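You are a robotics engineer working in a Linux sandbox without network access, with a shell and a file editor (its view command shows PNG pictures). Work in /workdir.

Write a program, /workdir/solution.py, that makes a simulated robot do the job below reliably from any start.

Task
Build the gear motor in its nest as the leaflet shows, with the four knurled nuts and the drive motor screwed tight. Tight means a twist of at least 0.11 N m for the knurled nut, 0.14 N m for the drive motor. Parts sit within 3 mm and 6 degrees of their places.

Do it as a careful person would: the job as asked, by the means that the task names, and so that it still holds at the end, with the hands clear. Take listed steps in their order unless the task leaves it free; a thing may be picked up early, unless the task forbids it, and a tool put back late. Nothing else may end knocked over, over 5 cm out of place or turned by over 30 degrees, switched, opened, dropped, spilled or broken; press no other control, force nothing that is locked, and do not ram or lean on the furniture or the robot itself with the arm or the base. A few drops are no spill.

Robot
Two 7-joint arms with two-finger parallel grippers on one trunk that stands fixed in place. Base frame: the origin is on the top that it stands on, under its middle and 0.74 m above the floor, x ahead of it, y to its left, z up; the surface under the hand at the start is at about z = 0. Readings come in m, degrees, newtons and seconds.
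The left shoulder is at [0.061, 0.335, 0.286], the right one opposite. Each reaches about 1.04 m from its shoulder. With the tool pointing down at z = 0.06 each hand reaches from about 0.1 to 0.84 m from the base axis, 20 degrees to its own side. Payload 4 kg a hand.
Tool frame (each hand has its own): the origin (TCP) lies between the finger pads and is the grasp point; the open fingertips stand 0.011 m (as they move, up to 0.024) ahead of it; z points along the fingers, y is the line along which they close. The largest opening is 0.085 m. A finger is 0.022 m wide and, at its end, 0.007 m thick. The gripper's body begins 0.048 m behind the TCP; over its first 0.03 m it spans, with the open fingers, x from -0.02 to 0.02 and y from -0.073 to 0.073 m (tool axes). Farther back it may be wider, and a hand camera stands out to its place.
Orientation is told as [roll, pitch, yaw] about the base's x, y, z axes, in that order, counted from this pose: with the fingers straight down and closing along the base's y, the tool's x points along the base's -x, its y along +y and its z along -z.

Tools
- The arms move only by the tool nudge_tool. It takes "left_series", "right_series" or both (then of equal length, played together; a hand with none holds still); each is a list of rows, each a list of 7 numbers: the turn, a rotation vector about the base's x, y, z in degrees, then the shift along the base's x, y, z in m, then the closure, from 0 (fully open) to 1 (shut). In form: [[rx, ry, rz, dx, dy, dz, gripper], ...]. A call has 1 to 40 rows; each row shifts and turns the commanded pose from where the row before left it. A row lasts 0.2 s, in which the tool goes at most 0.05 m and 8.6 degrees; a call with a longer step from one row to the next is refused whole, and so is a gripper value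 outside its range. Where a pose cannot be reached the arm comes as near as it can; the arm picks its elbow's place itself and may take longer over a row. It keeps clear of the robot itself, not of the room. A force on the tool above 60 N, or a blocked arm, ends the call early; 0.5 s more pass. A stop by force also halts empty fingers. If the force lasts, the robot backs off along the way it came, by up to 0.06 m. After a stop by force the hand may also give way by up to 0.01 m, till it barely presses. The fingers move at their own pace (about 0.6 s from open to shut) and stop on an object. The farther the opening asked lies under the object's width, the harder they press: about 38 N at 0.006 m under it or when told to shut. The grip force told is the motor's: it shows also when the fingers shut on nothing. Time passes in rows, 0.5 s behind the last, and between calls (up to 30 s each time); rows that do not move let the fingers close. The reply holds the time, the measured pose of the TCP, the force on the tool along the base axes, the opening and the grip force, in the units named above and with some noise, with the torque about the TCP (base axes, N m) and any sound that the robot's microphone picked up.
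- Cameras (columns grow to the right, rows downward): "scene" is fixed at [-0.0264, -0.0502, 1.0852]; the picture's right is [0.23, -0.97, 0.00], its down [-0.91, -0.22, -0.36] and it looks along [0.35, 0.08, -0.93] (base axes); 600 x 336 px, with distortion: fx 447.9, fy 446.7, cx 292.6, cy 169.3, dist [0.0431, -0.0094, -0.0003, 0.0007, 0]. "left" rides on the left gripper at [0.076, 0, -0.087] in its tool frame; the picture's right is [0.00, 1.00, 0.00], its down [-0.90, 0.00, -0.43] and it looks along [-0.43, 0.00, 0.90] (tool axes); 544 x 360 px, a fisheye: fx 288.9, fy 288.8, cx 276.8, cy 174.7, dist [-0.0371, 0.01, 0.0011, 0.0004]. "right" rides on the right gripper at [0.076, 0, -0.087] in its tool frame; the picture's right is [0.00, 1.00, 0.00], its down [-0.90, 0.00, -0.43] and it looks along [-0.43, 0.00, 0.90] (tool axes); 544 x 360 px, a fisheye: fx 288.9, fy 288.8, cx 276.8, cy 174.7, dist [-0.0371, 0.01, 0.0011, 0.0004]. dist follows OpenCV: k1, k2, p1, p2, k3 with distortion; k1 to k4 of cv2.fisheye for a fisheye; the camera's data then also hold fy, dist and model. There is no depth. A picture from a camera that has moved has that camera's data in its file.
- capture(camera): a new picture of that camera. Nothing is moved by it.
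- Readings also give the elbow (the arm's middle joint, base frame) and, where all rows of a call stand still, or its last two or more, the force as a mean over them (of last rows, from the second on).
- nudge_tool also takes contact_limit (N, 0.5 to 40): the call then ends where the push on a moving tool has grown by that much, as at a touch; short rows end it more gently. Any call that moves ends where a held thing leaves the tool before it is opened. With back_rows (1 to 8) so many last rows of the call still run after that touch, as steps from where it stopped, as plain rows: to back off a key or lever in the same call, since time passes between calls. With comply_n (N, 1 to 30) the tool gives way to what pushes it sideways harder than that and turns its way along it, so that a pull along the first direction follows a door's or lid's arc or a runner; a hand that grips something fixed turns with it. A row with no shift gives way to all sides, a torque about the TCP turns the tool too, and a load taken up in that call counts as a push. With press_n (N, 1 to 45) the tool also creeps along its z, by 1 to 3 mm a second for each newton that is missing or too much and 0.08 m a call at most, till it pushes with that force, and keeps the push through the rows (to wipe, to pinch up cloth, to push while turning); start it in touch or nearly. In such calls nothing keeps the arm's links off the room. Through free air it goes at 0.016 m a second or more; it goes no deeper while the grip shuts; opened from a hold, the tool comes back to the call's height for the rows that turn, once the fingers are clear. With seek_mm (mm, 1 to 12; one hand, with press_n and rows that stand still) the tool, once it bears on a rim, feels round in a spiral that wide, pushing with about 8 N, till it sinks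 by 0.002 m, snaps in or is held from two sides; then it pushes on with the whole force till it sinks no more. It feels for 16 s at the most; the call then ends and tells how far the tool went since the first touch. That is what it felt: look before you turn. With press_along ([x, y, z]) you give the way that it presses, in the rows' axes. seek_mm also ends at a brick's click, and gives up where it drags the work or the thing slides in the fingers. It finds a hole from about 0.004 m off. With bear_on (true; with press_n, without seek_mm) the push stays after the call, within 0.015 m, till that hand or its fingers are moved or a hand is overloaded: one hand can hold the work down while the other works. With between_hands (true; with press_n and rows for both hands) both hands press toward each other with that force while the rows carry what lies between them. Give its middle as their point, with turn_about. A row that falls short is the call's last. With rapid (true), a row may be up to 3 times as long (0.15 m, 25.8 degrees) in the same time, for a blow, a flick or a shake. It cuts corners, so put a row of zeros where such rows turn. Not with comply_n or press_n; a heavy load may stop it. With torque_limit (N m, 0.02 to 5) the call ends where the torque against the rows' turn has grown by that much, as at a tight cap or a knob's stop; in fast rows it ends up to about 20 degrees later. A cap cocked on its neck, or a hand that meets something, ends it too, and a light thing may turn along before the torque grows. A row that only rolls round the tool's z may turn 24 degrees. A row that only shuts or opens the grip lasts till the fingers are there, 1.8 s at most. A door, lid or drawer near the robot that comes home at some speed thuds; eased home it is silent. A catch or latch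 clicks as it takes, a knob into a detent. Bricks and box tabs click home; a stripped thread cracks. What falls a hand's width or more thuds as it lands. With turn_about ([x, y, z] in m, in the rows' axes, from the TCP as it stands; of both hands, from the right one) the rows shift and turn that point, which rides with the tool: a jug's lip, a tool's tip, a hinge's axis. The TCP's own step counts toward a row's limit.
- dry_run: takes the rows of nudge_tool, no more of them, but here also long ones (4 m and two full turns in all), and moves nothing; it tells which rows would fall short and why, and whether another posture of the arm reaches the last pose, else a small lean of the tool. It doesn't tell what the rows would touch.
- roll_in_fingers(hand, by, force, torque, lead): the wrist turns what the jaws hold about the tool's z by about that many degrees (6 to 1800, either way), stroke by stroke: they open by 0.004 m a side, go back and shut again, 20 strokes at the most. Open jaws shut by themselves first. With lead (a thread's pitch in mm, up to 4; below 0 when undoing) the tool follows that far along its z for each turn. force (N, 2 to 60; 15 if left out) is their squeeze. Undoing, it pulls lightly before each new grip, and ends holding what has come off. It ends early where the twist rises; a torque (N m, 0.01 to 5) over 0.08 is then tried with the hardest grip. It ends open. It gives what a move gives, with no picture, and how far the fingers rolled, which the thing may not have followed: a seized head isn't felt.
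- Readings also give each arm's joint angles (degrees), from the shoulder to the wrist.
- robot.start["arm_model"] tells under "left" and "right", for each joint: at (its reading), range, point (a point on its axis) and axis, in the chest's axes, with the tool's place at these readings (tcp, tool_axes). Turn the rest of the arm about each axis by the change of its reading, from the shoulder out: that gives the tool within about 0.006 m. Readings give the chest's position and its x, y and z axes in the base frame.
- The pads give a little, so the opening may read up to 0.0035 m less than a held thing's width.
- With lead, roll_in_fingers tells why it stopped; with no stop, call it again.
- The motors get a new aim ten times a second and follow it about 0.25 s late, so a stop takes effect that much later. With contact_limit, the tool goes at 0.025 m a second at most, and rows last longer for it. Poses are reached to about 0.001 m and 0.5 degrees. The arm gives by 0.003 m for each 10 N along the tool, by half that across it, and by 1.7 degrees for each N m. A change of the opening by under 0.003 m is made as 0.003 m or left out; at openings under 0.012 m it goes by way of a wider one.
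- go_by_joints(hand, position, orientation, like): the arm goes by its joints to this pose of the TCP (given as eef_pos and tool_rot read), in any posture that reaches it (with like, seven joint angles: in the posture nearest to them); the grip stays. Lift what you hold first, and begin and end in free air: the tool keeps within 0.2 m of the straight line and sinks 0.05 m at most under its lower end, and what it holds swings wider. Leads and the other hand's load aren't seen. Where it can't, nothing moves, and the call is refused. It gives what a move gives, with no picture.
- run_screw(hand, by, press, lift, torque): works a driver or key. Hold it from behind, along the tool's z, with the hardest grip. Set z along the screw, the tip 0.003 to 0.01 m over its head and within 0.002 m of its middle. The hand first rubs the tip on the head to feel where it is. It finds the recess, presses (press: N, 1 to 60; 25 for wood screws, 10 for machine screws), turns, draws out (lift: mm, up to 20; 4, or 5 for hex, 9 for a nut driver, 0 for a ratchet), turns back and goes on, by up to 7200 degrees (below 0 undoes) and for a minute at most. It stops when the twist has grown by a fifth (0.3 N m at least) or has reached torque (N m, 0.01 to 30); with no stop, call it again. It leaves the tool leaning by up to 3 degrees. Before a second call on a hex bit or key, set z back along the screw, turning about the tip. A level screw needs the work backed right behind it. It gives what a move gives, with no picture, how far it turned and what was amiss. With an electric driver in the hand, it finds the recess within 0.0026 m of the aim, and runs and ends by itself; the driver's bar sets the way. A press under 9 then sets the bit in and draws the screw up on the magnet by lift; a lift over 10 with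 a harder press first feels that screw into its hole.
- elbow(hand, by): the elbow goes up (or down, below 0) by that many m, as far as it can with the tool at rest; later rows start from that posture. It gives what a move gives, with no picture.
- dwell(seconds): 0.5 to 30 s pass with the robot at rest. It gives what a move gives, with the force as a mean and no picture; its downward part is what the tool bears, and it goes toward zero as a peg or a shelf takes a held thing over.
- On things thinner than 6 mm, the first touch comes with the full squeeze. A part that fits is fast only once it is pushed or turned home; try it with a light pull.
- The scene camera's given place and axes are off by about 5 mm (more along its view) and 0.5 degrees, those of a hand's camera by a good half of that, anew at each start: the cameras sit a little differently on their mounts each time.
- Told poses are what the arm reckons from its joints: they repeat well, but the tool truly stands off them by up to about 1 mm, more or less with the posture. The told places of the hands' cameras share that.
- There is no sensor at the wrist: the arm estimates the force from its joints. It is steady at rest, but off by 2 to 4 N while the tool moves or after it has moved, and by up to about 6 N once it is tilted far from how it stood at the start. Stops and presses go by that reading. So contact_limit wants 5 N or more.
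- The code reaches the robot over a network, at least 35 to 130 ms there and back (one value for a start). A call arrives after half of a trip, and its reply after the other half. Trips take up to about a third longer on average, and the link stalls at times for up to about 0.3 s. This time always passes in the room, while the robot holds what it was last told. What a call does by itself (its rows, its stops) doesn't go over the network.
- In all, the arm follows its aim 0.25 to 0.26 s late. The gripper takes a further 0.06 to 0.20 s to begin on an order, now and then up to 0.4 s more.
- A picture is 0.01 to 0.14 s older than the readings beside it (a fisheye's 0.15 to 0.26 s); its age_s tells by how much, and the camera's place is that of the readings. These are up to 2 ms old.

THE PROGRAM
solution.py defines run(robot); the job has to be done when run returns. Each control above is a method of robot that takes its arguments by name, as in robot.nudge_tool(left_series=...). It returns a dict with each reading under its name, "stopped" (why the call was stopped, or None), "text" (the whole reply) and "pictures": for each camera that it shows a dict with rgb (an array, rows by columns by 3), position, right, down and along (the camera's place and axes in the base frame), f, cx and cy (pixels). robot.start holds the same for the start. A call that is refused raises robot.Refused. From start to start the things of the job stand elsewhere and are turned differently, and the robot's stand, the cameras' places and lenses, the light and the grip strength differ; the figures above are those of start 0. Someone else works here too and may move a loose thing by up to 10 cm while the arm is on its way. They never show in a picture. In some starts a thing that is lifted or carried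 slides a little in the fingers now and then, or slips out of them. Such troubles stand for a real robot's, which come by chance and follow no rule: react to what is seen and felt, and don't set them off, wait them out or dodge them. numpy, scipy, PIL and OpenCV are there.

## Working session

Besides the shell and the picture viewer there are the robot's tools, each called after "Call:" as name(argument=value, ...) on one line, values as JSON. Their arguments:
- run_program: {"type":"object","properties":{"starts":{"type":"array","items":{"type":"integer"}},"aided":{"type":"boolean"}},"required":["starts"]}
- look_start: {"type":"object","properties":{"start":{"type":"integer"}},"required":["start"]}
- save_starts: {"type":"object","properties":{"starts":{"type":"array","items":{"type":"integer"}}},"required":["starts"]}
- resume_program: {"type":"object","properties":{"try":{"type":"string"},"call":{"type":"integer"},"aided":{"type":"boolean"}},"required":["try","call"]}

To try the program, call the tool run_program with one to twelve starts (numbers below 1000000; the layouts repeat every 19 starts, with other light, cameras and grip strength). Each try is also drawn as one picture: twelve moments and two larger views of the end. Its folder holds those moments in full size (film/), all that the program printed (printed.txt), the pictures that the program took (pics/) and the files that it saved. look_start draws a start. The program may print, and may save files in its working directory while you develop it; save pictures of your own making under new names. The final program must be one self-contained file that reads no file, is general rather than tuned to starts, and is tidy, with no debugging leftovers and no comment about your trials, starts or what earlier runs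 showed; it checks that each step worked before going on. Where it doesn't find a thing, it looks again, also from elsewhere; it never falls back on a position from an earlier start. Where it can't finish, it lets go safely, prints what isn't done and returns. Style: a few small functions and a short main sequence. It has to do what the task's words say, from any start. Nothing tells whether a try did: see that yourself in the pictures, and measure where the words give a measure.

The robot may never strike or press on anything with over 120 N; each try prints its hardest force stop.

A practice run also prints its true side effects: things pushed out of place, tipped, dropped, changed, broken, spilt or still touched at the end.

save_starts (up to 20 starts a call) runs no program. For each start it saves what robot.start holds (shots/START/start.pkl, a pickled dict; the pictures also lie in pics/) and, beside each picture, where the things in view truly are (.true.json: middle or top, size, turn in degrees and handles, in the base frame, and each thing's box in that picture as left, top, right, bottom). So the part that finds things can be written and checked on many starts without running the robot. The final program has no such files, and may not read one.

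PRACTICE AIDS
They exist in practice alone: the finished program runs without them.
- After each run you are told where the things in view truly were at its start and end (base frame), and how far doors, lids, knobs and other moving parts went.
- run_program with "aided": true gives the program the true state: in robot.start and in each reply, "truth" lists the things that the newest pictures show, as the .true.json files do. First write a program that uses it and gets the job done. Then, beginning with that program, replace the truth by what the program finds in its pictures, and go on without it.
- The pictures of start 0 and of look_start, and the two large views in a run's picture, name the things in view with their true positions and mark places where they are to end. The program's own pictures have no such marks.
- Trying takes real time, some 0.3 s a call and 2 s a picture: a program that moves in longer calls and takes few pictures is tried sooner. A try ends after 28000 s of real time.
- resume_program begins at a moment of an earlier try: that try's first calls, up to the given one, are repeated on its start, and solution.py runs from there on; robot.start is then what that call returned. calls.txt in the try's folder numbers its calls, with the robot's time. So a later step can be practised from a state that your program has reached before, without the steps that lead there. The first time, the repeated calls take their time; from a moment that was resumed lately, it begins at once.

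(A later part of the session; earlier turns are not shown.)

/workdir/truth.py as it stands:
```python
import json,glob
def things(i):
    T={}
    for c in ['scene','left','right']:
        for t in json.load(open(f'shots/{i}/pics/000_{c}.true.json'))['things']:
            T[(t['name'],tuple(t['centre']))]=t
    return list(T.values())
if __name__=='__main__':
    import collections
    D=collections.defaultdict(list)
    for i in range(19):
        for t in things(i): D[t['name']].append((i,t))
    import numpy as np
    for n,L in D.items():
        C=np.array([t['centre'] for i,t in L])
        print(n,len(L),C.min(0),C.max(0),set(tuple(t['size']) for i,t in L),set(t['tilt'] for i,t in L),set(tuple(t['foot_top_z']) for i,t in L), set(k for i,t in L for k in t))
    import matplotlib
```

```bash
cd /workdir && sed -n 1,400p p2.py
```

```text
# ---------------------------------------------------------------- the arms

UPPER_ARM, FOREARM, HAND, SHOULDER_HEIGHT = 420.8, 314.3, 310.0, 286.0
REACH = 718  # from the shoulder to the wrist
OPEN = 85
HIGH = 330
HAND_BALLS = np.array([(0, 0, 10, 25), (0, 50, 60, 25), (0, -50, 60, 25), (-78, 0, 92, 30),
                       *[(0, 0, z, 47) for z in (105, 150, 200, 255, HAND)]])


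def tip_length(width):
    """How far the fingertips stand ahead of the grasp point."""
    return np.sqrt(57.5 ** 2 - (width / 2 - 5.7) ** 2) - 33.5


@lru_cache
def hand_points(opening):
    """Points on the undersides of the fingers, links, palm and camera."""
    y, z = opening / 2, -tip_length(opening)
    faces = [(-11, 11, y, y + 8, z), (-8, 8, y + 8, y + 13, z + 6), (-11, 11, y, y + 13, z + 20),
             (-20, 20, 0, y + 26, z + 38), (-20, 20, 0, 73, 48), (-42, 42, 0, 42, 72), (-100, -42, 0, 25, 72),
             (-47, 47, 0, 47, 150)]
    return np.array([(a, side * b, height) for x0, x1, y0, y1, height in faces for side in (1, -1)
                     for a in np.linspace(x0, x1, int((x1 - x0) / 5) + 2)
                     for b in np.linspace(y0, y1, int((y1 - y0) / 5) + 2)])


def hand_balls(T):
    return np.c_[apply(T, HAND_BALLS[:, :3]), HAND_BALLS[:, 3]]


def rod(start, end, radius):
    return np.linspace((*start, radius), (*end, radius), int(norm(np.subtract(end, start)) / 30) + 2)


def gap(balls, others):
    return (cdist(balls[:, :3], others[:, :3]) - balls[:, 3:] - others[:, 3]).min()


STAND = np.vstack([rod((*COLUMNS[0], 0), (*COLUMNS[0], SHOULDER_HEIGHT), 48),
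                   rod((*COLUMNS[1], 0), (*COLUMNS[1], SHOULDER_HEIGHT), 48),
                   rod((*COLUMNS[2], 0), (*COLUMNS[2], 40), 52), rod((*COLUMNS[2], 0), (*COLUMNS[2], 900), 30)])


class Arm:
    def __init__(self, robot, side, readings):
        self.robot, self.side, self.readings = robot, side, readings
        self.inward = -1 if side == 'left' else 1
        self.shoulder = np.array([*COLUMNS[int(side == 'right')], SHOULDER_HEIGHT])
        self.rest = self.posed(300, 5 * self.inward, 420)
        self.mount = CAMERA_MOUNT
        self.nest = None
        self.closure = 0.0

    @property
    def pose(self):
        roll, pitch, yaw = self.readings[self.side + '_tool_rot']
        return pose(1000 * np.array(self.readings[self.side + '_eef_pos']), yaw, pitch, roll)

    @property
    def width(self):
        return 1000 * self.readings[self.side + '_width']

    def polar(self, T):
        """The wrist's radius and bearing from the shoulder, and the hand's height, twist and tilt."""
        wrist = apply(T, (0, 0, HAND)) - self.shoulder
        bearing = direction(wrist)
        return np.array([norm(wrist[:2]), bearing, T[2, 3], wrap(yaw_of(T) - bearing - 180), tilt_of(T)])

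    def posed(self, radius, bearing, z, twist=0, tilt=0):
        T = pose((0, 0, z), bearing + 180 + twist, tilt)
        radius = min(radius, np.sqrt(REACH ** 2 - (z + HAND * T[2, 2] - SHOULDER_HEIGHT) ** 2))
        T[:2, 3] = self.shoulder[:2] + radius * heading(bearing) - HAND * T[:2, 2]
        return T

    def twist(self, T):
        return self.polar(T)[3]

    def above(self, point, twist):
        return pose(point, direction(point[:2] - self.shoulder[:2]) + 180 + twist)

    def links(self, T):
        """Balls that fill the upper arm, the forearm and the hand, with the elbow up."""
        wrist = apply(T, (0, 0, HAND))
        span = norm(wrist - self.shoulder)
        along = (wrist - self.shoulder) / span
        up = np.array([0, 0, 1]) - along[2] * along
        ahead = (span ** 2 + UPPER_ARM ** 2 - FOREARM ** 2) / (2 * span)
        elbow = self.shoulder + ahead * along + np.sqrt(max(UPPER_ARM ** 2 - ahead ** 2, 0)) * up / norm(up)
        return rod(self.shoulder, elbow, 48), rod(elbow, wrist, 45), hand_balls(T)

    def margin(self, T, obstacles):
        """How far the arm stays from the ends of its reach, from itself and from these balls."""
        span = norm(apply(T, (0, 0, HAND)) - self.shoulder)
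        if not 250 < span < REACH or abs(self.twist(T)) > 140:
            return -100
        upper, fore, hand = self.links(T)
        return min(span - 240, 725 - span, gap(hand, upper), gap(np.vstack([fore, hand]), obstacles))

    def call(self, control, **arguments):
        try:
            reply = getattr(self.robot, control)(**arguments)
        except self.robot.Refused as refusal:
            raise Trouble(refusal) from refusal
        self.readings.update(reply)
        return reply

    def rows(self, steps):
        return {self.side + '_series': [[*map(float, s[:3]), *map(float, s[3:] / 1000), self.closure]
                                        for s in np.array(steps)]}

    def play(self, steps, **options):
        """Run these steps; says whether they were stopped."""
        return any(self.call('nudge_tool', **self.rows(steps[i:i + 40]), **options)['stopped']
                   for i in range(0, len(steps), 40))

    def reaches(self, goals):
        goals = goals[::-1 - len(goals) // 20][::-1]
        steps = [difference(b, a) for a, b in zip([self.pose, *goals], goals)]
        return 'fall short' not in self.robot.dry_run(**self.rows(steps))['text']

    def go(self, *goals):
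        steps = []
        for a, b in zip([self.pose, *goals], goals):
            d = difference(b, a)
            n = int(max(norm(d[:3]) / 8.4, norm(d[3:]) / 45)) + 1
            steps += [d / n] * n
        stopped = self.play(steps)
        miss = difference(goals[-1], self.pose)
        if stopped or norm(miss[:3]) > 4 or norm(miss[3:]) > 10:
            raise Trouble(f'the {self.side} hand did not get where it was sent')

    def rise(self, z):
        start = self.polar(self.pose)
        if start[2] < z - 3:
            self.go(*self.leg(start, np.r_[start[:2], z, start[3:]]))

    def settle(self, goal, within=0.25):
        """Bring the hand finely to a pose; each correction rides on a small hop that frees the joints."""
        for _ in range(10):
            d = difference(goal, self.pose)
            turned = abs(d[:3]).max() > 0.32
            if norm(d[3:5]) < within and abs(d[5]) < 0.6 and not turned:
                return
            if norm(d[:3]) > 6 or norm(d[3:]) > 12:
                raise Trouble(f'the {self.side} hand is held up')
            hop = np.array([0, 0, 1.2 * turned, 0, 0, 2.5])
            d[:3] *= turned
            self.play([d * (0.9 if norm(d[3:]) > 1.2 else 0.5) + hop, -hop])

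    def lower(self, z, force=6, step=2.5):
        """Go straight down to height z or till something is in the way; gives the height that is left."""
        left = self.pose[2, 3] - z
        for _ in range(6):
            n = int(abs(left) / step) + 1
            stopped = self.play([(0, 0, 0, 0, 0, -left / n)] * n, contact_limit=force)
            before, left = left, self.pose[2, 3] - z
            if not stopped or left < 0.5 or before - left < 0.5:
                break
        return left

    def open_to(self, width):
        closure = float(np.clip(1 - width / OPEN, 0, 1))
        if closure != self.closure:
            self.closure = closure
            self.play([np.zeros(6)])

    def leg(self, start, end, lag=1):
        """Poses between two sets of polar coordinates; with a lag over 1 the hand twists late."""
        change = end - start
        n = int(max(abs(change) / (35, 3.5, 35, 7.5, 5))) + 1
        return [self.posed(*(start + change * (s, s, s, s ** lag, s))) for s in np.linspace(0, 1, n + 1)[1:]]

    def route(self, goal, z, margin):
        """Poses that swing the hand round the shoulder at height z, twisting where there is most room."""
        start, end = self.polar(self.pose), self.polar(goal)
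        up, over = (np.r_[p[:2], max(p[2], z), p[3:]] for p in (start, end))
        swing = max((self.leg(up, over, lag) for lag in (1, 0.3, 3)),
                    key=lambda leg: min(20, *(margin(self, T) for T in leg)))
        return [*self.leg(start, up), *swing, *self.leg(over, end)[:-1], goal]

    def unwind(self, T):
        """Go by the joints to a pose, in the plain posture with the elbow up."""
        self.call('go_by_joints', hand=self.side, position=(T[:3, 3] / 1000).tolist(),
                  orientation=[0, 0, float(yaw_of(T))], like=[float(self.inward * self.polar(T)[1]), 20, 0, 100, 0, 60, 0])

    def look(self):
        self.call('dwell', seconds=0.5)
        return View(self.robot.capture(camera=self.side)['pictures'][self.side], self)


# ---------------------------------------------------------------- ways to hold a part

# held: the part's pose in the hand; width: what the fingers span; direct: fit to go into the nest so.
Grip = namedtuple('Grip', 'arm part held width direct')

# Tilt of the hand and shift along its x. Only the first holds a part as it has to go in.
LEANS = [(0, 0), (0, 5), (0, -5), (0, 7), (0, -7), (15, -4), (-15, 4), (25, -4), (-25, 4), (35, -4), (-35, 4)]
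RACK_LEANS = {'carrier': [(0, 0)], 'screw': [(0, 0), (12, 0), (-12, 0), (22, 0), (-22, 0)]}
TILTS = (-37, 56)  # near the bench, with the camera under and over the hand


def upright(T):
    return T[2, 2] > 0.99


def in_rack(part, T):
    return upright(T) and T[2, 3] > part.length + 15


def lowest_tips(tilt):
    """The least height of the fingertips' middle at which their corners clear the bench."""
    return 1.5 + 11 * abs(np.sin(np.radians(tilt)))


def next_rest(part, held):
    """The most upright way in which a part that is held so can be laid on the bench."""
    return next((rest for rest in part.rests if TILTS[0] < tilt_of(pose(tilt=rest) @ inv(held)) < TILTS[1]), None)


def standing_holds(part, T):
    """Ways to take an upright part: the hand's pose, the part's pose in it, the width, direct."""
    sides = [(yaw, part.width, -part.bite) for yaw in range(0, 360, 90 if part.square else 30 if part.tall > 5 else 15)]
    studs = [(yaw, 66, part.tall - 14) for yaw in range(45, 360, 90) if part is FLANGE]
    for yaw, width, tips in sides + studs:
        for tilt, shift in RACK_LEANS[part.kind] if in_rack(part, T) else LEANS:
            z = max(tips, lowest_tips(tilt) - part.length)
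            hand = T @ pose(yaw=yaw) @ pose((shift, 0, z), 0, tilt) @ pose((0, 0, tip_length(width)))
            direct = width == part.width and (tilt == shift == 0 or in_rack(part, T))
            if direct or part is not FLANGE or width != part.width:
                yield hand, inv(hand) @ T @ pose(yaw=0 if part.square or part.kind == 'carrier' else yaw), width, direct


def lying_holds(part, T):
    """Ways to take a fallen part, with the fingers closing along the line about which it has to be turned up."""
    waist = apply(T, part.waist)
    for spin in range(0, 360 if T[2, 2] < -0.99 else 1, 90 if part.square else 30):
        for yaw, tilt in [(yaw, tilt) for yaw in (0, 180) for tilt in (-35, -20, 0, 20, 35, 45, 55)]:
            z = max(waist[2] - 4, lowest_tips(tilt))
            aside = np.clip((z - waist[2] + 2) / np.tan(np.radians(tilt or 90)), -7, 7) if z > waist[2] - 2 else 0
            hand = (pose(waist * (1, 1, 0), yaw_of(T) + spin + yaw) @ pose((-aside, 0, z), 0, tilt)
                    @ pose((0, 0, tip_length(part.width))))
            held = inv(hand) @ T @ pose(yaw=-spin)
            yield hand, held, part.width, part is MOTOR and TILTS[0] < tilt_of(inv(held)) < TILTS[1]


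def stud_room(hand, width, nest):
    """How far the fingers stay from the studs that stand beside them."""
    studs = abs(apply(inv(pose(hand[:3, 3], yaw_of(hand))) @ nest, np.c_[STUDS, np.zeros(4)])[:, :2])
    studs = studs[norm(studs, axis=1) > 6]
    return min(norm(np.maximum(studs - (x, width / 2 + y), 0), axis=1).min() for x, y in ((11, 11), (8, 16))) - 2


# ---------------------------------------------------------------- the job

# Wrist radius, inward bearing and tilt of the views of the bench. After the first two, a view is only
# taken where the earlier ones show the mat under the hand.
SURVEY = [(200, 15, 25), (220, 15, 0), (240, -30, 0), (420, -10, 0), (320, -5, 25), (420, 25, 0), (350, 30, 25),
          (420, 55, 0), (240, 65, 0)]
FAR_SURVEY = [(560, 35, 25), (600, 20, 12), (560, 8, 25)]
OVERLOOK = pose((40, 0, 140))
PECKS = [np.zeros(2), *[r * heading(a + 30 * i) for i, r in enumerate((0.8, 1.5, 2.2)) for a in (0, 180, 60, 240, 120, 300)]]
TRIES = 14


class Job:
    def __init__(self, robot):
        readings = dict(robot.start)
        self.arms = [Arm(robot, side, readings) for side in ('left', 'right')]
        self.steps = list(LEAFLET)
        self.busy = None       # the arm that is not at rest
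        self.grip = None       # what it holds
        self.bench = None
        self.nest = None
        self.slot = None       # where in the rack a part was last taken
        self.body = pose()     # the flange with its studs, relative to the nest
        self.carrier = pose()  # the carrier on top, likewise

    # ---- moving about

    def margin(self, arm, T):
        other = self.arms[arm is self.arms[0]]
        margin = arm.margin(T, np.vstack([STAND, *other.links(other.rest)]))
        return min(margin, self.bench.edge_room(hand_balls(T))) if self.bench else margin

    def use(self, arm):
        if self.busy not in (None, arm):
            self.travel(self.busy, self.busy.rest)
        self.busy = arm

    def route(self, arm, goal):
        """A way to the goal on which the hand and its load pass over everything."""
        if not self.bench:
            return arm.route(goal, 310, self.margin)
        points = hand_points(round(arm.width))[::3]
        if self.grip:
            points = np.vstack([points, apply(self.grip.held, self.grip.part.rims[:, :3])])
        points = np.array([apply(raised(T, -T[2, 3]), points) for T in arm.route(goal, 0, self.margin)])
        return arm.route(goal, min(max(self.bench.lift(points), 100 - points[..., 2].min()), HIGH), self.margin)

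    def travel(self, arm, goal):
        self.use(arm)
        arm.go(*self.route(arm, goal))

    def look_from(self, arm, T):
        """A picture from this pose, or from as near above it as there is room."""
        arm.open_to(OPEN)
        self.travel(arm, raised(T, np.clip(self.bench.lift(apply(T, hand_points(OPEN))), 0, 80)) if self.bench else T)
        return arm.look()

    def go_to_rest(self, arm):
        """Rise, and take the resting pose in the plain posture, whatever posture the arm has got into."""
        with suppress(Trouble):
            arm.rise(HIGH + 20)
        try:
            arm.unwind(arm.rest)
        except Trouble:
            with suppress(Trouble):
                arm.go(*arm.route(arm.rest, HIGH, self.margin))
                arm.unwind(arm.rest)
        if self.busy is arm and norm(difference(arm.rest, arm.pose)) < 20:
            self.busy = None

    # ---- getting to know the bench

    def survey(self):
        self.bench, views = None, []
        for arm in self.arms:
            for i, (radius, bearing, tilt) in enumerate(SURVEY + FAR_SURVEY):
                T = arm.posed(radius, bearing * arm.inward, 310, 0, tilt)
                if i < 2 or Bench(views).edge_room(hand_balls(T)) > (25 if i < len(SURVEY) else 100):
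                    views.append(self.look_from(arm, T))
            rests = [arm.posed(300, bearing * arm.inward, 420) for bearing in (-25, -15, -5)]
            arm.rest = next((T for T in rests if Bench(views).edge_room(hand_balls(T)) > 25), arm.rest)
        self.map(views)

    def map(self, views):
        self.bench = Bench(views)
        if self.nest is not None:
            self.bench.reserve(self.nest)

    def prepare(self):
        """Find the nest, and let each hand learn from it how its camera sits."""
        for _ in range(3):
            for arm in self.arms:
                self.go_to_rest(arm)
            with suppress(Trouble):
                self.survey()
                nest = self.rough_nest()
                for arm in self.arms[::-1]:
                    self.calibrate(arm, nest)
                self.nest = self.arms[0].nest
                return self.map(self.bench.views)
        raise Failure('the nest was not found')

    def rough_nest(self):
        """The nest's pose from the map; its x points the way that has the rack on the right."""
        white = from_above(self.bench.views, 45, 'white')[0]
        poses = [T @ pose(yaw=yaw) for T in self.bench.find(NEST) for yaw in range(0, 360, 90)]
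        if not poses:
            raise Trouble('the nest is not in view')
        rack = [(RACK[0] + x, RACK[1] + y, 0) for x in (-8, 0, 8) for y in range(-80, 81, 5)]
        return max(poses, key=lambda T: white[cells(apply(T, rack))].mean())

    def calibrate(self, arm, nest):
        views = [self.look_from(arm, arm.above((*nest[:2, 3], z), twist) @ pose((ahead, 0, 0)))
                 for twist, z, ahead in ((0, 180, 0), (-45, 95, 0), (-90, 180, 70), (-130, 95, 0),
                                         (45, 95, 0), (90, 180, 70), (130, 95, 0), (130, 180, 0))]
        floor = self.touch(arm, arm.above(nest[:3, 3], 0), 20)
        arm.nest = raised(nest, floor - nest[2, 3])
        for outline, reaches, turn in ((NEST_HOLE, (12, 8, 4), 0), (NEST.outline, (4, 2, 1.5, 1.5), 3)):
            mount, guess = arm.mount, arm.nest

            def place(x):
                arm.mount = pose(x[:3]) @ mount @ pose((0, 0, 0), *x[3:6])
                arm.nest = guess @ pose((x[6], x[7], 0), x[8])
                return arm.nest
            x, quality = solve(views, [outline] * len(views), place, (3, 3, 3, 0.4, 0.4, 0.4, 5, 5, turn), reaches)
            place(x)
        if quality < 0.5:
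            arm.mount = CAMERA_MOUNT
            raise Trouble('what stands there does not look like the nest')

    def touch(self, arm, T, opening=0):
        """The height of the surface near T, felt with the fingertips."""
        arm.open_to(opening)
        self.travel(arm, raised(T, tip_length(opening) + 60))
        arm.settle(raised(T, tip_length(opening) + 60), 0.6)
        arm.lower(T[2, 3] + tip_length(opening) + 14, 10, 5)
        arm.lower(T[2, 3] + tip_length(opening) - 5, 5, 2)
        z = arm.pose[2, 3] - tip_length(arm.width)
        arm.rise(T[2, 3] + 100)
        return z

    # ---- finding a part

    def sight(self, grip, hand, T):
        """The exact pose of an upright part near T, seen from far and from near."""
```

```bash
cd /workdir && sed -n 401,765p p2.py; cat t_plan.py; cat off.py; cat vl.py
```

```text
        arm, part = grip.arm, grip.part
        far = self.look_from(arm, hand @ OVERLOOK)
        score, colour = likeness([far], part, T[2, 3])
        score *= distances(T[:2, 3]) < 18
        if score.max() < 0.2:
            raise Trouble('it is not where it was seen')
        seen = best_place(part, T[2, 3], score, colour)
        seen = pose(seen[:3, 3], yaw_of(T) + part.square * wrap(yaw_of(seen) - yaw_of(T), 90))
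        seen, _ = sharpest([far], [part.outline], seen, sideways(min(0.4 * part.width, 15), 1))
        seen, _ = fit([far], [part.outline], seen, (3, 3, 0, 3 * part.square, 0))
        hover = seen @ inv(T) @ hand
        near = self.look_from(arm, raised(hover, T[2, 3] + max(45, part.tall + 24) - hover[2, 3]))
        seen, quality = fit([far, near], [part.outline] * 2, seen, (3, 3, 2, 3 * part.square, 0))
        if quality < 0.55 or abs(seen[2, 3] - T[2, 3]) > 4:
            raise Trouble('what lies there does not look like it')
        yaw = yaw_of(T) + wrap(pin_yaw([far, near], seen) - yaw_of(T), 120) if part.kind == 'carrier' else yaw_of(seen)
        return pose((*seen[:2, 3], T[2, 3]), yaw)

    def examine(self, part, place):
        """Look at a place from three sides, and make out how the part lies there."""
        poses = [pose((*place, 15), yaw, tilt) @ pose((0, 0, 80)) for yaw in range(0, 360, 20) for tilt in (0, 15, -15, -30)]
        arm, poses = max(((arm, [T for T in poses if self.margin(arm, T) > 25]) for arm in self.arms),
                         key=lambda way: len(way[1]))
        if len(poses) < 3:
            raise Trouble('no hand reaches it')
        poses.sort(key=arm.twist)
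        views = [self.look_from(arm, poses[int(share * len(poses))]) for share in (0.1, 0.5, 0.9)]
        T, quality = make_out(views, part, place)
        if quality < 0.45:
            raise Trouble('what lies there does not look like it')
        return T

    def search(self, part, place):
        """Look over the bench afresh, and closely at whatever may be the part."""
        self.survey()
        for T in self.bench.find(part, 2):
            with suppress(Trouble):
                return self.sight(*self.plan(part, T, place), T)
        for spot in self.bench.strays(part, [other for other, _ in self.steps])[:6]:
            with suppress(Trouble):
                return self.examine(part, spot)
        raise Trouble('it was not found')

    # ---- taking it and putting it down

    def grips(self, part, T, blocked):
        """The ways to take the part at T, the best first."""
        room, found = self.bench.room(part, T), []
        for hand, held, width, direct in (standing_holds if upright(T) else lying_holds)(part, T):
            space, tilt = room(apply(hand, hand_points(width + 8))), abs(tilt_of(hand))
            merit = 1.5 * min(space, 6) + 0.2 * space - 6 * (space <= 0) - 0.05 * tilt
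            merit -= 8 * sum(norm(difference(hand, other) / (12, 12, 12, 2, 2, 2)) < 2 for other in blocked)
            if upright(T):
                merit += 5 * (direct and tilt < 1)
            elif direct:
                merit += 15 - 0.08 * abs(tilt_of(inv(held)))
            else:
                rest = next_rest(part, held)
                merit -= 0.2 * rest + 0.07 * abs(tilt_of(pose(tilt=rest) @ inv(held)))
            for arm in self.arms:
                margin = min(self.margin(arm, G) for G in (hand, hand @ OVERLOOK if upright(T) else raised(hand, 60)))
                if margin > 10:
                    cost = 0.25 * max(40 - margin, 0) + 0.004 * abs(arm.twist(hand)) + 0.3 * (arm is not self.busy)
                    found.append((merit - cost, Grip(arm, part, held, width, direct), hand))
        return [way[1:] for way in sorted(found, key=lambda way: -way[0])]

    def plan(self, part, T, place, blocked=()):
        ways = (way for way in self.grips(part, T, blocked) if not way[0].direct or self.seating(way[0], place) is not None)
        for grip, hand in islice(ways, 16):
            self.use(grip.arm)
            first = hand @ OVERLOOK if upright(T) else raised(hand, 60)
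            if grip.arm.reaches([*self.route(grip.arm, first), raised(hand, 50), hand]):
                return grip, hand
        raise Trouble('no hand reaches it')

    def grasp(self, grip, hand):
        """Come down round the part from above and close on it; says whether the way was free."""
        arm, over = grip.arm, grip.part.bite + 3
        arm.open_to(grip.width + 8)
        arm.go(raised(hand, arm.pose[2, 3] - hand[2, 3]))
        for height, force, step in ((over, 10, 5), (0, 8, 3)):
            if arm.lower(hand[2, 3] + height, force, step) > 1.5:
                arm.rise(arm.pose[2, 3] + 50)
                return False
            arm.settle(raised(hand, height), 0.4)
        x, _, z = (inv(arm.pose) @ hand)[:3, 3]
        arm.open_to(grip.width - 7)
        self.grip = grip._replace(held=pose((x, 0, z)) @ grip.held)
        self.check_grip()
        return True

    def pick(self, part, T, place):
        blocked = []
        for _ in range(7):
            grip, hand = self.plan(part, T, place, blocked)
            if upright(T):
                planned, T = T, self.sight(grip, hand, T)
                if norm((T - planned)[:2, 3]) > 6 or abs(wrap(yaw_of(T) - yaw_of(planned))) > 7:
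                    continue
                hand = T @ inv(planned) @ hand
            else:
                self.travel(grip.arm, raised(hand, 60))
            if self.grasp(grip, raised(hand, grip.arm.nest[2, 3] - NEST.length)):
                break
            blocked.append(hand)
        else:
            raise Trouble('the fingers do not get at it')
        self.bench.take(part, T)
        if in_rack(part, T):
            self.slot = T
            grip.arm.go(*[raised(grip.arm.pose, z) for z in range(5, 65, 5)])

    def holding(self):
        if self.grip and not -3.5 < self.grip.arm.width - self.grip.width < 2:
            self.grip = None
        return self.grip is not None

    def check_grip(self):
        if not self.holding():
            raise Trouble('it is not in the fingers')

    def sits_true(self):
        """Whether the part is seen as the fingers took it; if it has only slid down, allow for that."""
        self.check_grip()
        arm, part, held = self.grip[:3]
        view = arm.look()
        x, y = abs(moved(part.outline, held)[:, :2]).T
        outline, expected = part.outline[(y < 0.4 * part.width) | (x > 16)], view.hand @ held
        seen, _ = sharpest([view], [outline], expected, upward(-8, 3))
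        seen, quality = fit([view], [outline], seen, (0.2, 0.2, 1, 1, 0))
        slide = expected[2, 3] - seen[2, 3]
        if slide > 1.4 and quality > 0.4:
            self.grip = self.grip._replace(held=inv(view.hand) @ raised(expected, -slide))
        return quality > 0.3 or part is MOTOR

    def let_go(self):
        arm = self.grip.arm
        arm.open_to(self.grip.width + 6)
        self.grip = None
        arm.play([(0, 0, 0, 0, 0, 20)] * 3)

    def landings(self):
        """Poses in which the held part may be left: as upright as can be on a free place, or else in its slot."""
        arm, part, held = self.grip[:3]
        rest = next_rest(part, held)
        if rest is None:
            yield [self.slot @ pose(yaw=yaw) for yaw in range(0, 360, 15)]
            return
        for place in self.bench.free_places(self.nest[:2, 3]):
            if min(norm(place - a.shoulder[:2]) for a in self.arms) > 300 and norm(place) > 200:
                poses = [part.resting(place, yaw, rest) for yaw in range(0, 360, 15)]
                yield [T for T in poses if self.bench.lift(apply(T @ inv(held), hand_points(OPEN))) < 20]

    def set_down(self):
        """Leave the held part where a hand can take it well; gives its pose there."""
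        arm, part, held = self.grip[:3]

        def ease(T):
            return min(self.margin(arm, T @ inv(held)), 60) - 0.1 * abs(arm.twist(T @ inv(held)))
        ways = (T for poses in self.landings() for T in sorted(poses, key=ease)[::-1][:3] if ease(T) > 10)
        for T in islice(ways, 12):
            hand = T @ inv(held)
            above = raised(hand, 50 if in_rack(part, T) else 25)
            if arm.reaches([*self.route(arm, above), hand]):
                break
        else:
            raise Trouble('there is no free place for it')
        self.travel(arm, above)
        self.check_grip()
        arm.settle(above, 0.6)
        arm.lower(hand[2, 3] - 6, 5, 2)
        self.let_go()
        self.bench.put(part, T)
        if abs(tilt_of(hand)) > 5:
            self.go_to_rest(arm)
        return T if upright(T) else self.examine(part, apply(T, part.waist)[:2])

    # ---- putting it in

    def seat(self, arm, part, place):
        frame = self.carrier if part.kind == 'planet' else self.body
        return arm.nest @ frame @ pose((*place, part.seat), 180 * (part.kind == 'carrier'))

    def seating(self, grip, place):
        """The hand's pose with the part home, turned so that the fingers pass between the studs."""
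        arm, part = grip.arm, grip.part
        seat, studs = self.seat(arm, part, place), arm.nest @ self.body
        hands = [seat @ pose(yaw=yaw) @ inv(grip.held)
                 for yaw in range(0, 360, {'planet': 5, 'carrier': 120}.get(part.kind, 90))]
        ways = [(min(stud_room(hand, part.width, studs), 8) - 0.005 * abs(arm.twist(hand)), hand)
                for hand in hands if self.margin(arm, hand) > 5]
        room, hand = max(ways, key=lambda way: way[0], default=(0, None))
        return hand if room > 2 else None

    def insert(self, place):
        """Lower the part to its seat, trying a little to each side where it bears on a rim."""
        arm, part = self.grip[:2]
        over = STUD_TOP + 12 + part.length - part.seat
        hand = self.seating(self.grip, place)
        if hand is None:
            return False
        self.travel(arm, raised(hand, over))
        held = self.grip.held
        if not self.sits_true():
            return False
        hand = hand @ held @ inv(self.grip.held)
        arm.settle(raised(hand, over), 0.6)
        height = max(arm.lower(hand[2, 3] + part.entry + 2, 8, 5), 0) + part.entry + 2
        for offset in PECKS:
            arm.settle(pose((*offset, height)) @ hand)
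            arm.lower(hand[2, 3] + part.proud - (part.kind != 'planet'), 7)
            if part is BUSH and arm.pose[2, 3] - hand[2, 3] > part.guided:
                arm.play([np.zeros(6)] * 3, press_n=14, seek_mm=1.5)
            self.check_grip()
            height = arm.pose[2, 3] - hand[2, 3] + 2.5
            if height - 2.5 < part.guided:
                return True
            arm.play([(0, 0, 0, 0, 0, 2.5)])
        arm.rise(hand[2, 3] + over)
        return False

    def true_carrier(self, place):
        """Turn the carrier to the leaflet's way, by the planet that is held on one of its pins."""
        arm, part = self.grip[:2]
        if abs(yaw_of(self.carrier)) > 2.5:
            before = self.seat(arm, part, place)
            self.carrier = pose(self.carrier[:3, 3])
            arm.play([difference(self.seat(arm, part, place), before) * (0, 0, 0, 0.5, 0.5, 0)] * 2)

    def press_home(self, arm, part):
        """Push with the shut fingers, harder each time, till the part is home."""
        seat = self.seat(arm, part, MIDDLE)
        hand = min((seat @ pose((0, 0, tip_length(0)), yaw) for yaw in range(0, 360, 90)), key=lambda G: abs(arm.twist(G)))
        arm.open_to(0)
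        self.travel(arm, raised(hand, 60))
        arm.settle(raised(hand, 60), 0.4)
        arm.lower(hand[2, 3] + 14, 10, 5)
        arm.lower(hand[2, 3] - 1)
        for force in (20, 32, 45, 45):
            if 0.8 < arm.pose[2, 3] - hand[2, 3] < part.guided + 1:
                arm.play([np.zeros(6)] * 8, press_n=force)
        arm.play([(0, 0, 0, 0, 0, 20)] * 5)

    def inspect(self, arm, part, place):
        """The height above home at which the part is seen, if it is; one that is home tells where the next go."""
        seat = self.seat(arm, part, place)
        twists = (-70, 70) if part.kind == 'planet' or part.hole > 20 else (-120, -40, 40, 120)
        views = [self.look_from(arm, arm.above((*seat[:2, 3], seat[2, 3] + 60), twist))
                 for twist in twists[::1 if arm.twist(arm.pose) < 0 else -1]]
        outlines, spread = [part.outline] * len(views), (1, 1, 1, 2 * part.square, 0)
        seen, quality = fit(views, outlines, seat, spread)
        if quality < 0.4 or seen[2, 3] - seat[2, 3] > 1.8:
            seen, quality = fit(views, outlines, sharpest(views, outlines, seat, upward(1, part.entry + 4))[0], spread)
            return seen[2, 3] - seat[2, 3] if quality > 0.5 else None
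        middle = (inv(arm.nest) @ seen)[:3, 3] * (1, 1, 0)
        if part.kind == 'carrier':
            self.carrier = pose(middle, wrap(pin_yaw(views, seen) - yaw_of(seat), 120))
        elif part.kind == 'planet':
            self.carrier = pose(self.carrier[:3, 3], wrap(direction(middle - self.carrier[:3, 3]) - direction(place)))
        elif part in (FLANGE, BUSH, PLATE):
            self.body = pose(middle, yaw_of(inv(arm.nest) @ seen))
        return 0

    def take_again(self, grip, place, height):
        """Close the upright hand on a part that stands in the nest, so high above home."""
        arm, part = grip.arm, grip.part
        grip = grip._replace(held=pose((0, 0, part.bite - tip_length(part.width)), yaw_of(grip.held)))
        hand = self.seating(grip, place)
        if hand is not None:
            arm.open_to(part.width + 8)
            self.travel(arm, raised(hand, max(height + part.bite + 8, STUD_TOP + 20 - part.seat)))
            arm.settle(raised(hand, arm.pose[2, 3] - hand[2, 3]), 0.5)
        if hand is None or not self.grasp(grip, raised(hand, height)):
            raise Trouble('the fingers do not get at it in the nest')

    def leave(self, place):
        """Let go of the part and see that it is home; if it is not, take it out again."""
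        grip = self.grip
        arm, part = grip.arm, grip.part
        if part.kind == 'planet':
            self.true_carrier(place)
        self.let_go()
        if part is BUSH:
            self.press_home(arm, part)
        height = self.inspect(arm, part, place)
        if height == 0:
            return True
        self.take_again(grip, place, height or 0)
        if height is None:  # the fingers have found it at home
            self.let_go()
            return True
        arm.go(*[raised(arm.pose, z) for z in range(5, 75, 5)])
        return False

    def screw(self, place):
        """Turn the part in till it is tight and feel that it has come down; if not, undo it again."""
        grip = self.grip
        arm, part = grip.arm, grip.part
        top = self.seat(arm, part, place)
        if not upright(arm.pose):
            self.let_go()
            self.take_again(grip, place, part.proud)
        turned, tight = 0, False
        while not tight and turned < 360 * (part.proud / part.pitch + 3):
            reply = arm.call('roll_in_fingers', hand=arm.side, by=720, lead=part.pitch, torque=part.torque)
            turned += max(reply['fingers rolled'], 90)
            tight = 'torque' in (reply['stopped'] or '')
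        self.let_go()
        self.go_to_rest(arm)
        height = self.touch(arm, arm.above(top[:3, 3], 0)) - top[2, 3] - part.tall
        if tight and abs(height) < 1:
            return True
        self.take_again(grip, place, height)
        for _ in range(5):
            arm.call('roll_in_fingers', hand=arm.side, by=-720, lead=-part.pitch, torque=2 * part.torque)
            if arm.width < part.width + 2:
                self.go_to_rest(arm)
                return False
        self.let_go()
        raise Failure(f'the {part.name} is stuck')

    def add(self, part, place):
        """Do one step of the leaflet."""
        T = next(iter(self.bench.find(part)), None)
        for _ in range(TRIES):
            try:
                if not self.holding():
                    known, T = T, None
                    self.pick(part, self.search(part, place) if known is None else known, place)
                if not (self.grip.direct and self.insert(place)):
                    T = self.set_down()
                elif (self.screw if part.pitch else self.leave)(place):
                    return
            except Trouble as trouble:
                print(f'{part.name}: {trouble}; trying again')
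                if self.holding():
                    self.grip = self.grip._replace(direct=False)
                self.stand_back()
        raise Failure(f'the {part.name} could not be put in')

    def stand_back(self):
        if self.busy:
            self.go_to_rest(self.busy)

    def finish(self):
        """Put down what is still held and take the hands clear."""
        with suppress(Trouble):
            if self.holding():
                self.set_down()
        if self.holding():
            self.grip.arm.lower(0)
            self.let_go()
        self.stand_back()


def run(robot):
    job = Job(robot)
    try:
        job.prepare()
        while job.steps:
            job.add(*job.steps[0])
            print('in place:', job.steps.pop(0)[0].name)
    except Failure as reason:
        print(f'Stopped: {reason}. Not done:', ', '.join(part.name for part, _ in job.steps))
    job.finish()
from off import *
exec(open('p2.py').read())
class R: start={}
for i in eval(sys.argv[1]):
    V=survey(i); J=Job(R); J.map(V); B=J.bench; N=B.find(NEST); M=B.find(MOTOR)
    back=direction((M-N)[:2,3])+90; N=pose(N[:3,3],back+wrap(yaw_of(N)-back,90)); J.nest=N; B.reserve(N)
    for a in J.arms: a.nest=N
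    np.savez_compressed(f'v/h{i}.npz',h=B.heights); tr=truth(i); out=[]; t0=time.time()
    for part,place in LEAFLET:
        T=B.find(part)
        if T is None: out.append(part.name+' NONE'); continue
        near=min(tr,key=lambda t:norm(T[:2,3]-t['centre'][:2]))
        if near['name']!=part.name and norm(T[:2,3]-near['centre'][:2])<15: out.append(f'{part.name} WRONG {near["name"]}')
        G=[(g,h) for g,h in J.grips(part,T)[:60] if not g.direct or J.seating(g,place) is not None]
        if not G: out.append(f'{part.name} {T[:2,3]} NO GRIP'); B.take(part,T); continue
        g,h=G[0]; r=B.room(part,T)(apply(h,hand_points(g.width+8))); m=min(J.margin(g.arm,x) for x in (h,h@OVERLOOK)); J.busy=g.arm
        if r<6 or m<25 or not g.direct: out.append(f'{part.name[:12]}{T[:2,3].astype(int)} {g.arm.side[0]} tw{g.arm.twist(h):.0f} t{tilt_of(h):.0f}{"" if g.direct else "*"} r{r:.0f} m{m:.0f}')
        B.take(part,T)
    print(i,'yaw %.0f'%yaw_of(N),'%.0fs'%(time.time()-t0),' | '.join(out),flush=True)
import pickle,glob,sys,time,importlib
from p1 import *
from truth import things
np.set_printoptions(suppress=True,precision=2,linewidth=200)
class A: pass
CAM=dict(f=288.9,fy=288.8,cx=276.8,cy=174.7,dist=[-0.0371,0.01,0.0011,0.0004])
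def mm(T): T=T.copy(); T[:3,3]*=1000; return T
def survey(i):
    out=[]
    for e in pickle.load(open(glob.glob(f'runs/02[01]_start{i}')[0]+'/log.pkl','rb')):
        a=A(); a.pose=mm(e['hand']); a.mount=mm(e['mount']); out.append(View(dict(rgb=e['raw'],**CAM),a))
    assert abs(out[0].arm.mount-CAMERA_MOUNT).max()<1e-6
    return out
def truth(i):
    T=[dict(t,centre=np.array(t['centre'])*1000) for t in things(i)]
    bc=[t for t in T if t['name']=='black carrier'][0]; B=pose(bc['centre'],bc['yaw']+92)
    return [t for t in T if t['name']!='drive motor']+[dict(name='drive motor',centre=apply(B,[0,-66,0]),yaw=0),dict(name='nest',centre=apply(B,[-60,215,0]),yaw=bc['yaw']+92)]
def sheet(T,cols=6,out='v/a.png'):
    T=list(T)
    while len(T)%cols: T.append(T[0]*0)
    cv2.imwrite(out,np.vstack([np.hstack(T[i:i+cols]) for i in range(0,len(T),cols)]))
PARTS=[NEST]+list(dict.fromkeys(p for p,_ in LEAFLET))
from off import *
class Run:
    def __init__(s,name):
        s.dir=glob.glob(f'runs/{name}')[0]; s.L=pickle.load(open(s.dir+'/log.pkl','rb'))
        s.files=[f for f in sorted(glob.glob(s.dir+'/pics/*.png'),key=lambda f:int(f.split('/')[-1].split('_')[0])) if not f.split('/')[-1].startswith('000_')]
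        s.fits=s.L['fits']; s.meta=s.L['views']
        if len(s.files)!=len(s.meta): print('count mismatch',len(s.files),len(s.meta))
    def view(s,i):
        e=s.meta[i]; a=A(); a.pose=e['hand']; a.side=e['side']; a.mount=e['mount']
        if e['tag'] in('survey','calibrate') and s.L['maps']: a.mount=s.L['maps'][-1]['mounts'][e['side']=='right']
        raw=cv2.imread(s.files[i])[...,::-1].copy(); v=View(dict(rgb=raw,**e['cam']),a); v.raw=raw; v.e=e; v.i=i; return v
def tile(v,outline=None,T=None,S=260,centre=None,half=None,label='',dots=True):
    uv=[]; m=np.array([274,185]); s=100
    if outline is not None:
        uv=v.project(moved(outline,T)[:,:3]); m=uv.mean(0); s=max(np.ptp(uv,axis=0))*0.5+16
    if centre is not None: m=v.project(np.array(centre))
    if half: s=half
    k=S/2/s; M=np.array([[k,0,S/2-k*m[0]],[0,k,S/2-k*m[1]]])
    im=cv2.warpAffine(v.raw[:,:,::-1],M,(S,S),flags=cv2.INTER_CUBIC); im=(255*(im/255.)**0.75).astype(np.uint8)
    if dots:
        for u in uv: cv2.circle(im,tuple(int(round(c*8)) for c in M@[*u,1]),6,(255,0,255),-1,cv2.LINE_AA,3)
    cv2.putText(im,label,(2,12),0,0.42,(0,255,255),1)
    return im
def fit_tiles(r,f,S=260,last=False): return [tile(r.view(i),f['outline'],f['T'],S,label=f"{r.dir[10:]} v{i} {f['tag']} q{f['q']:.2f}") for i in (f['views'][-1:] if last else f['views'])]
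```

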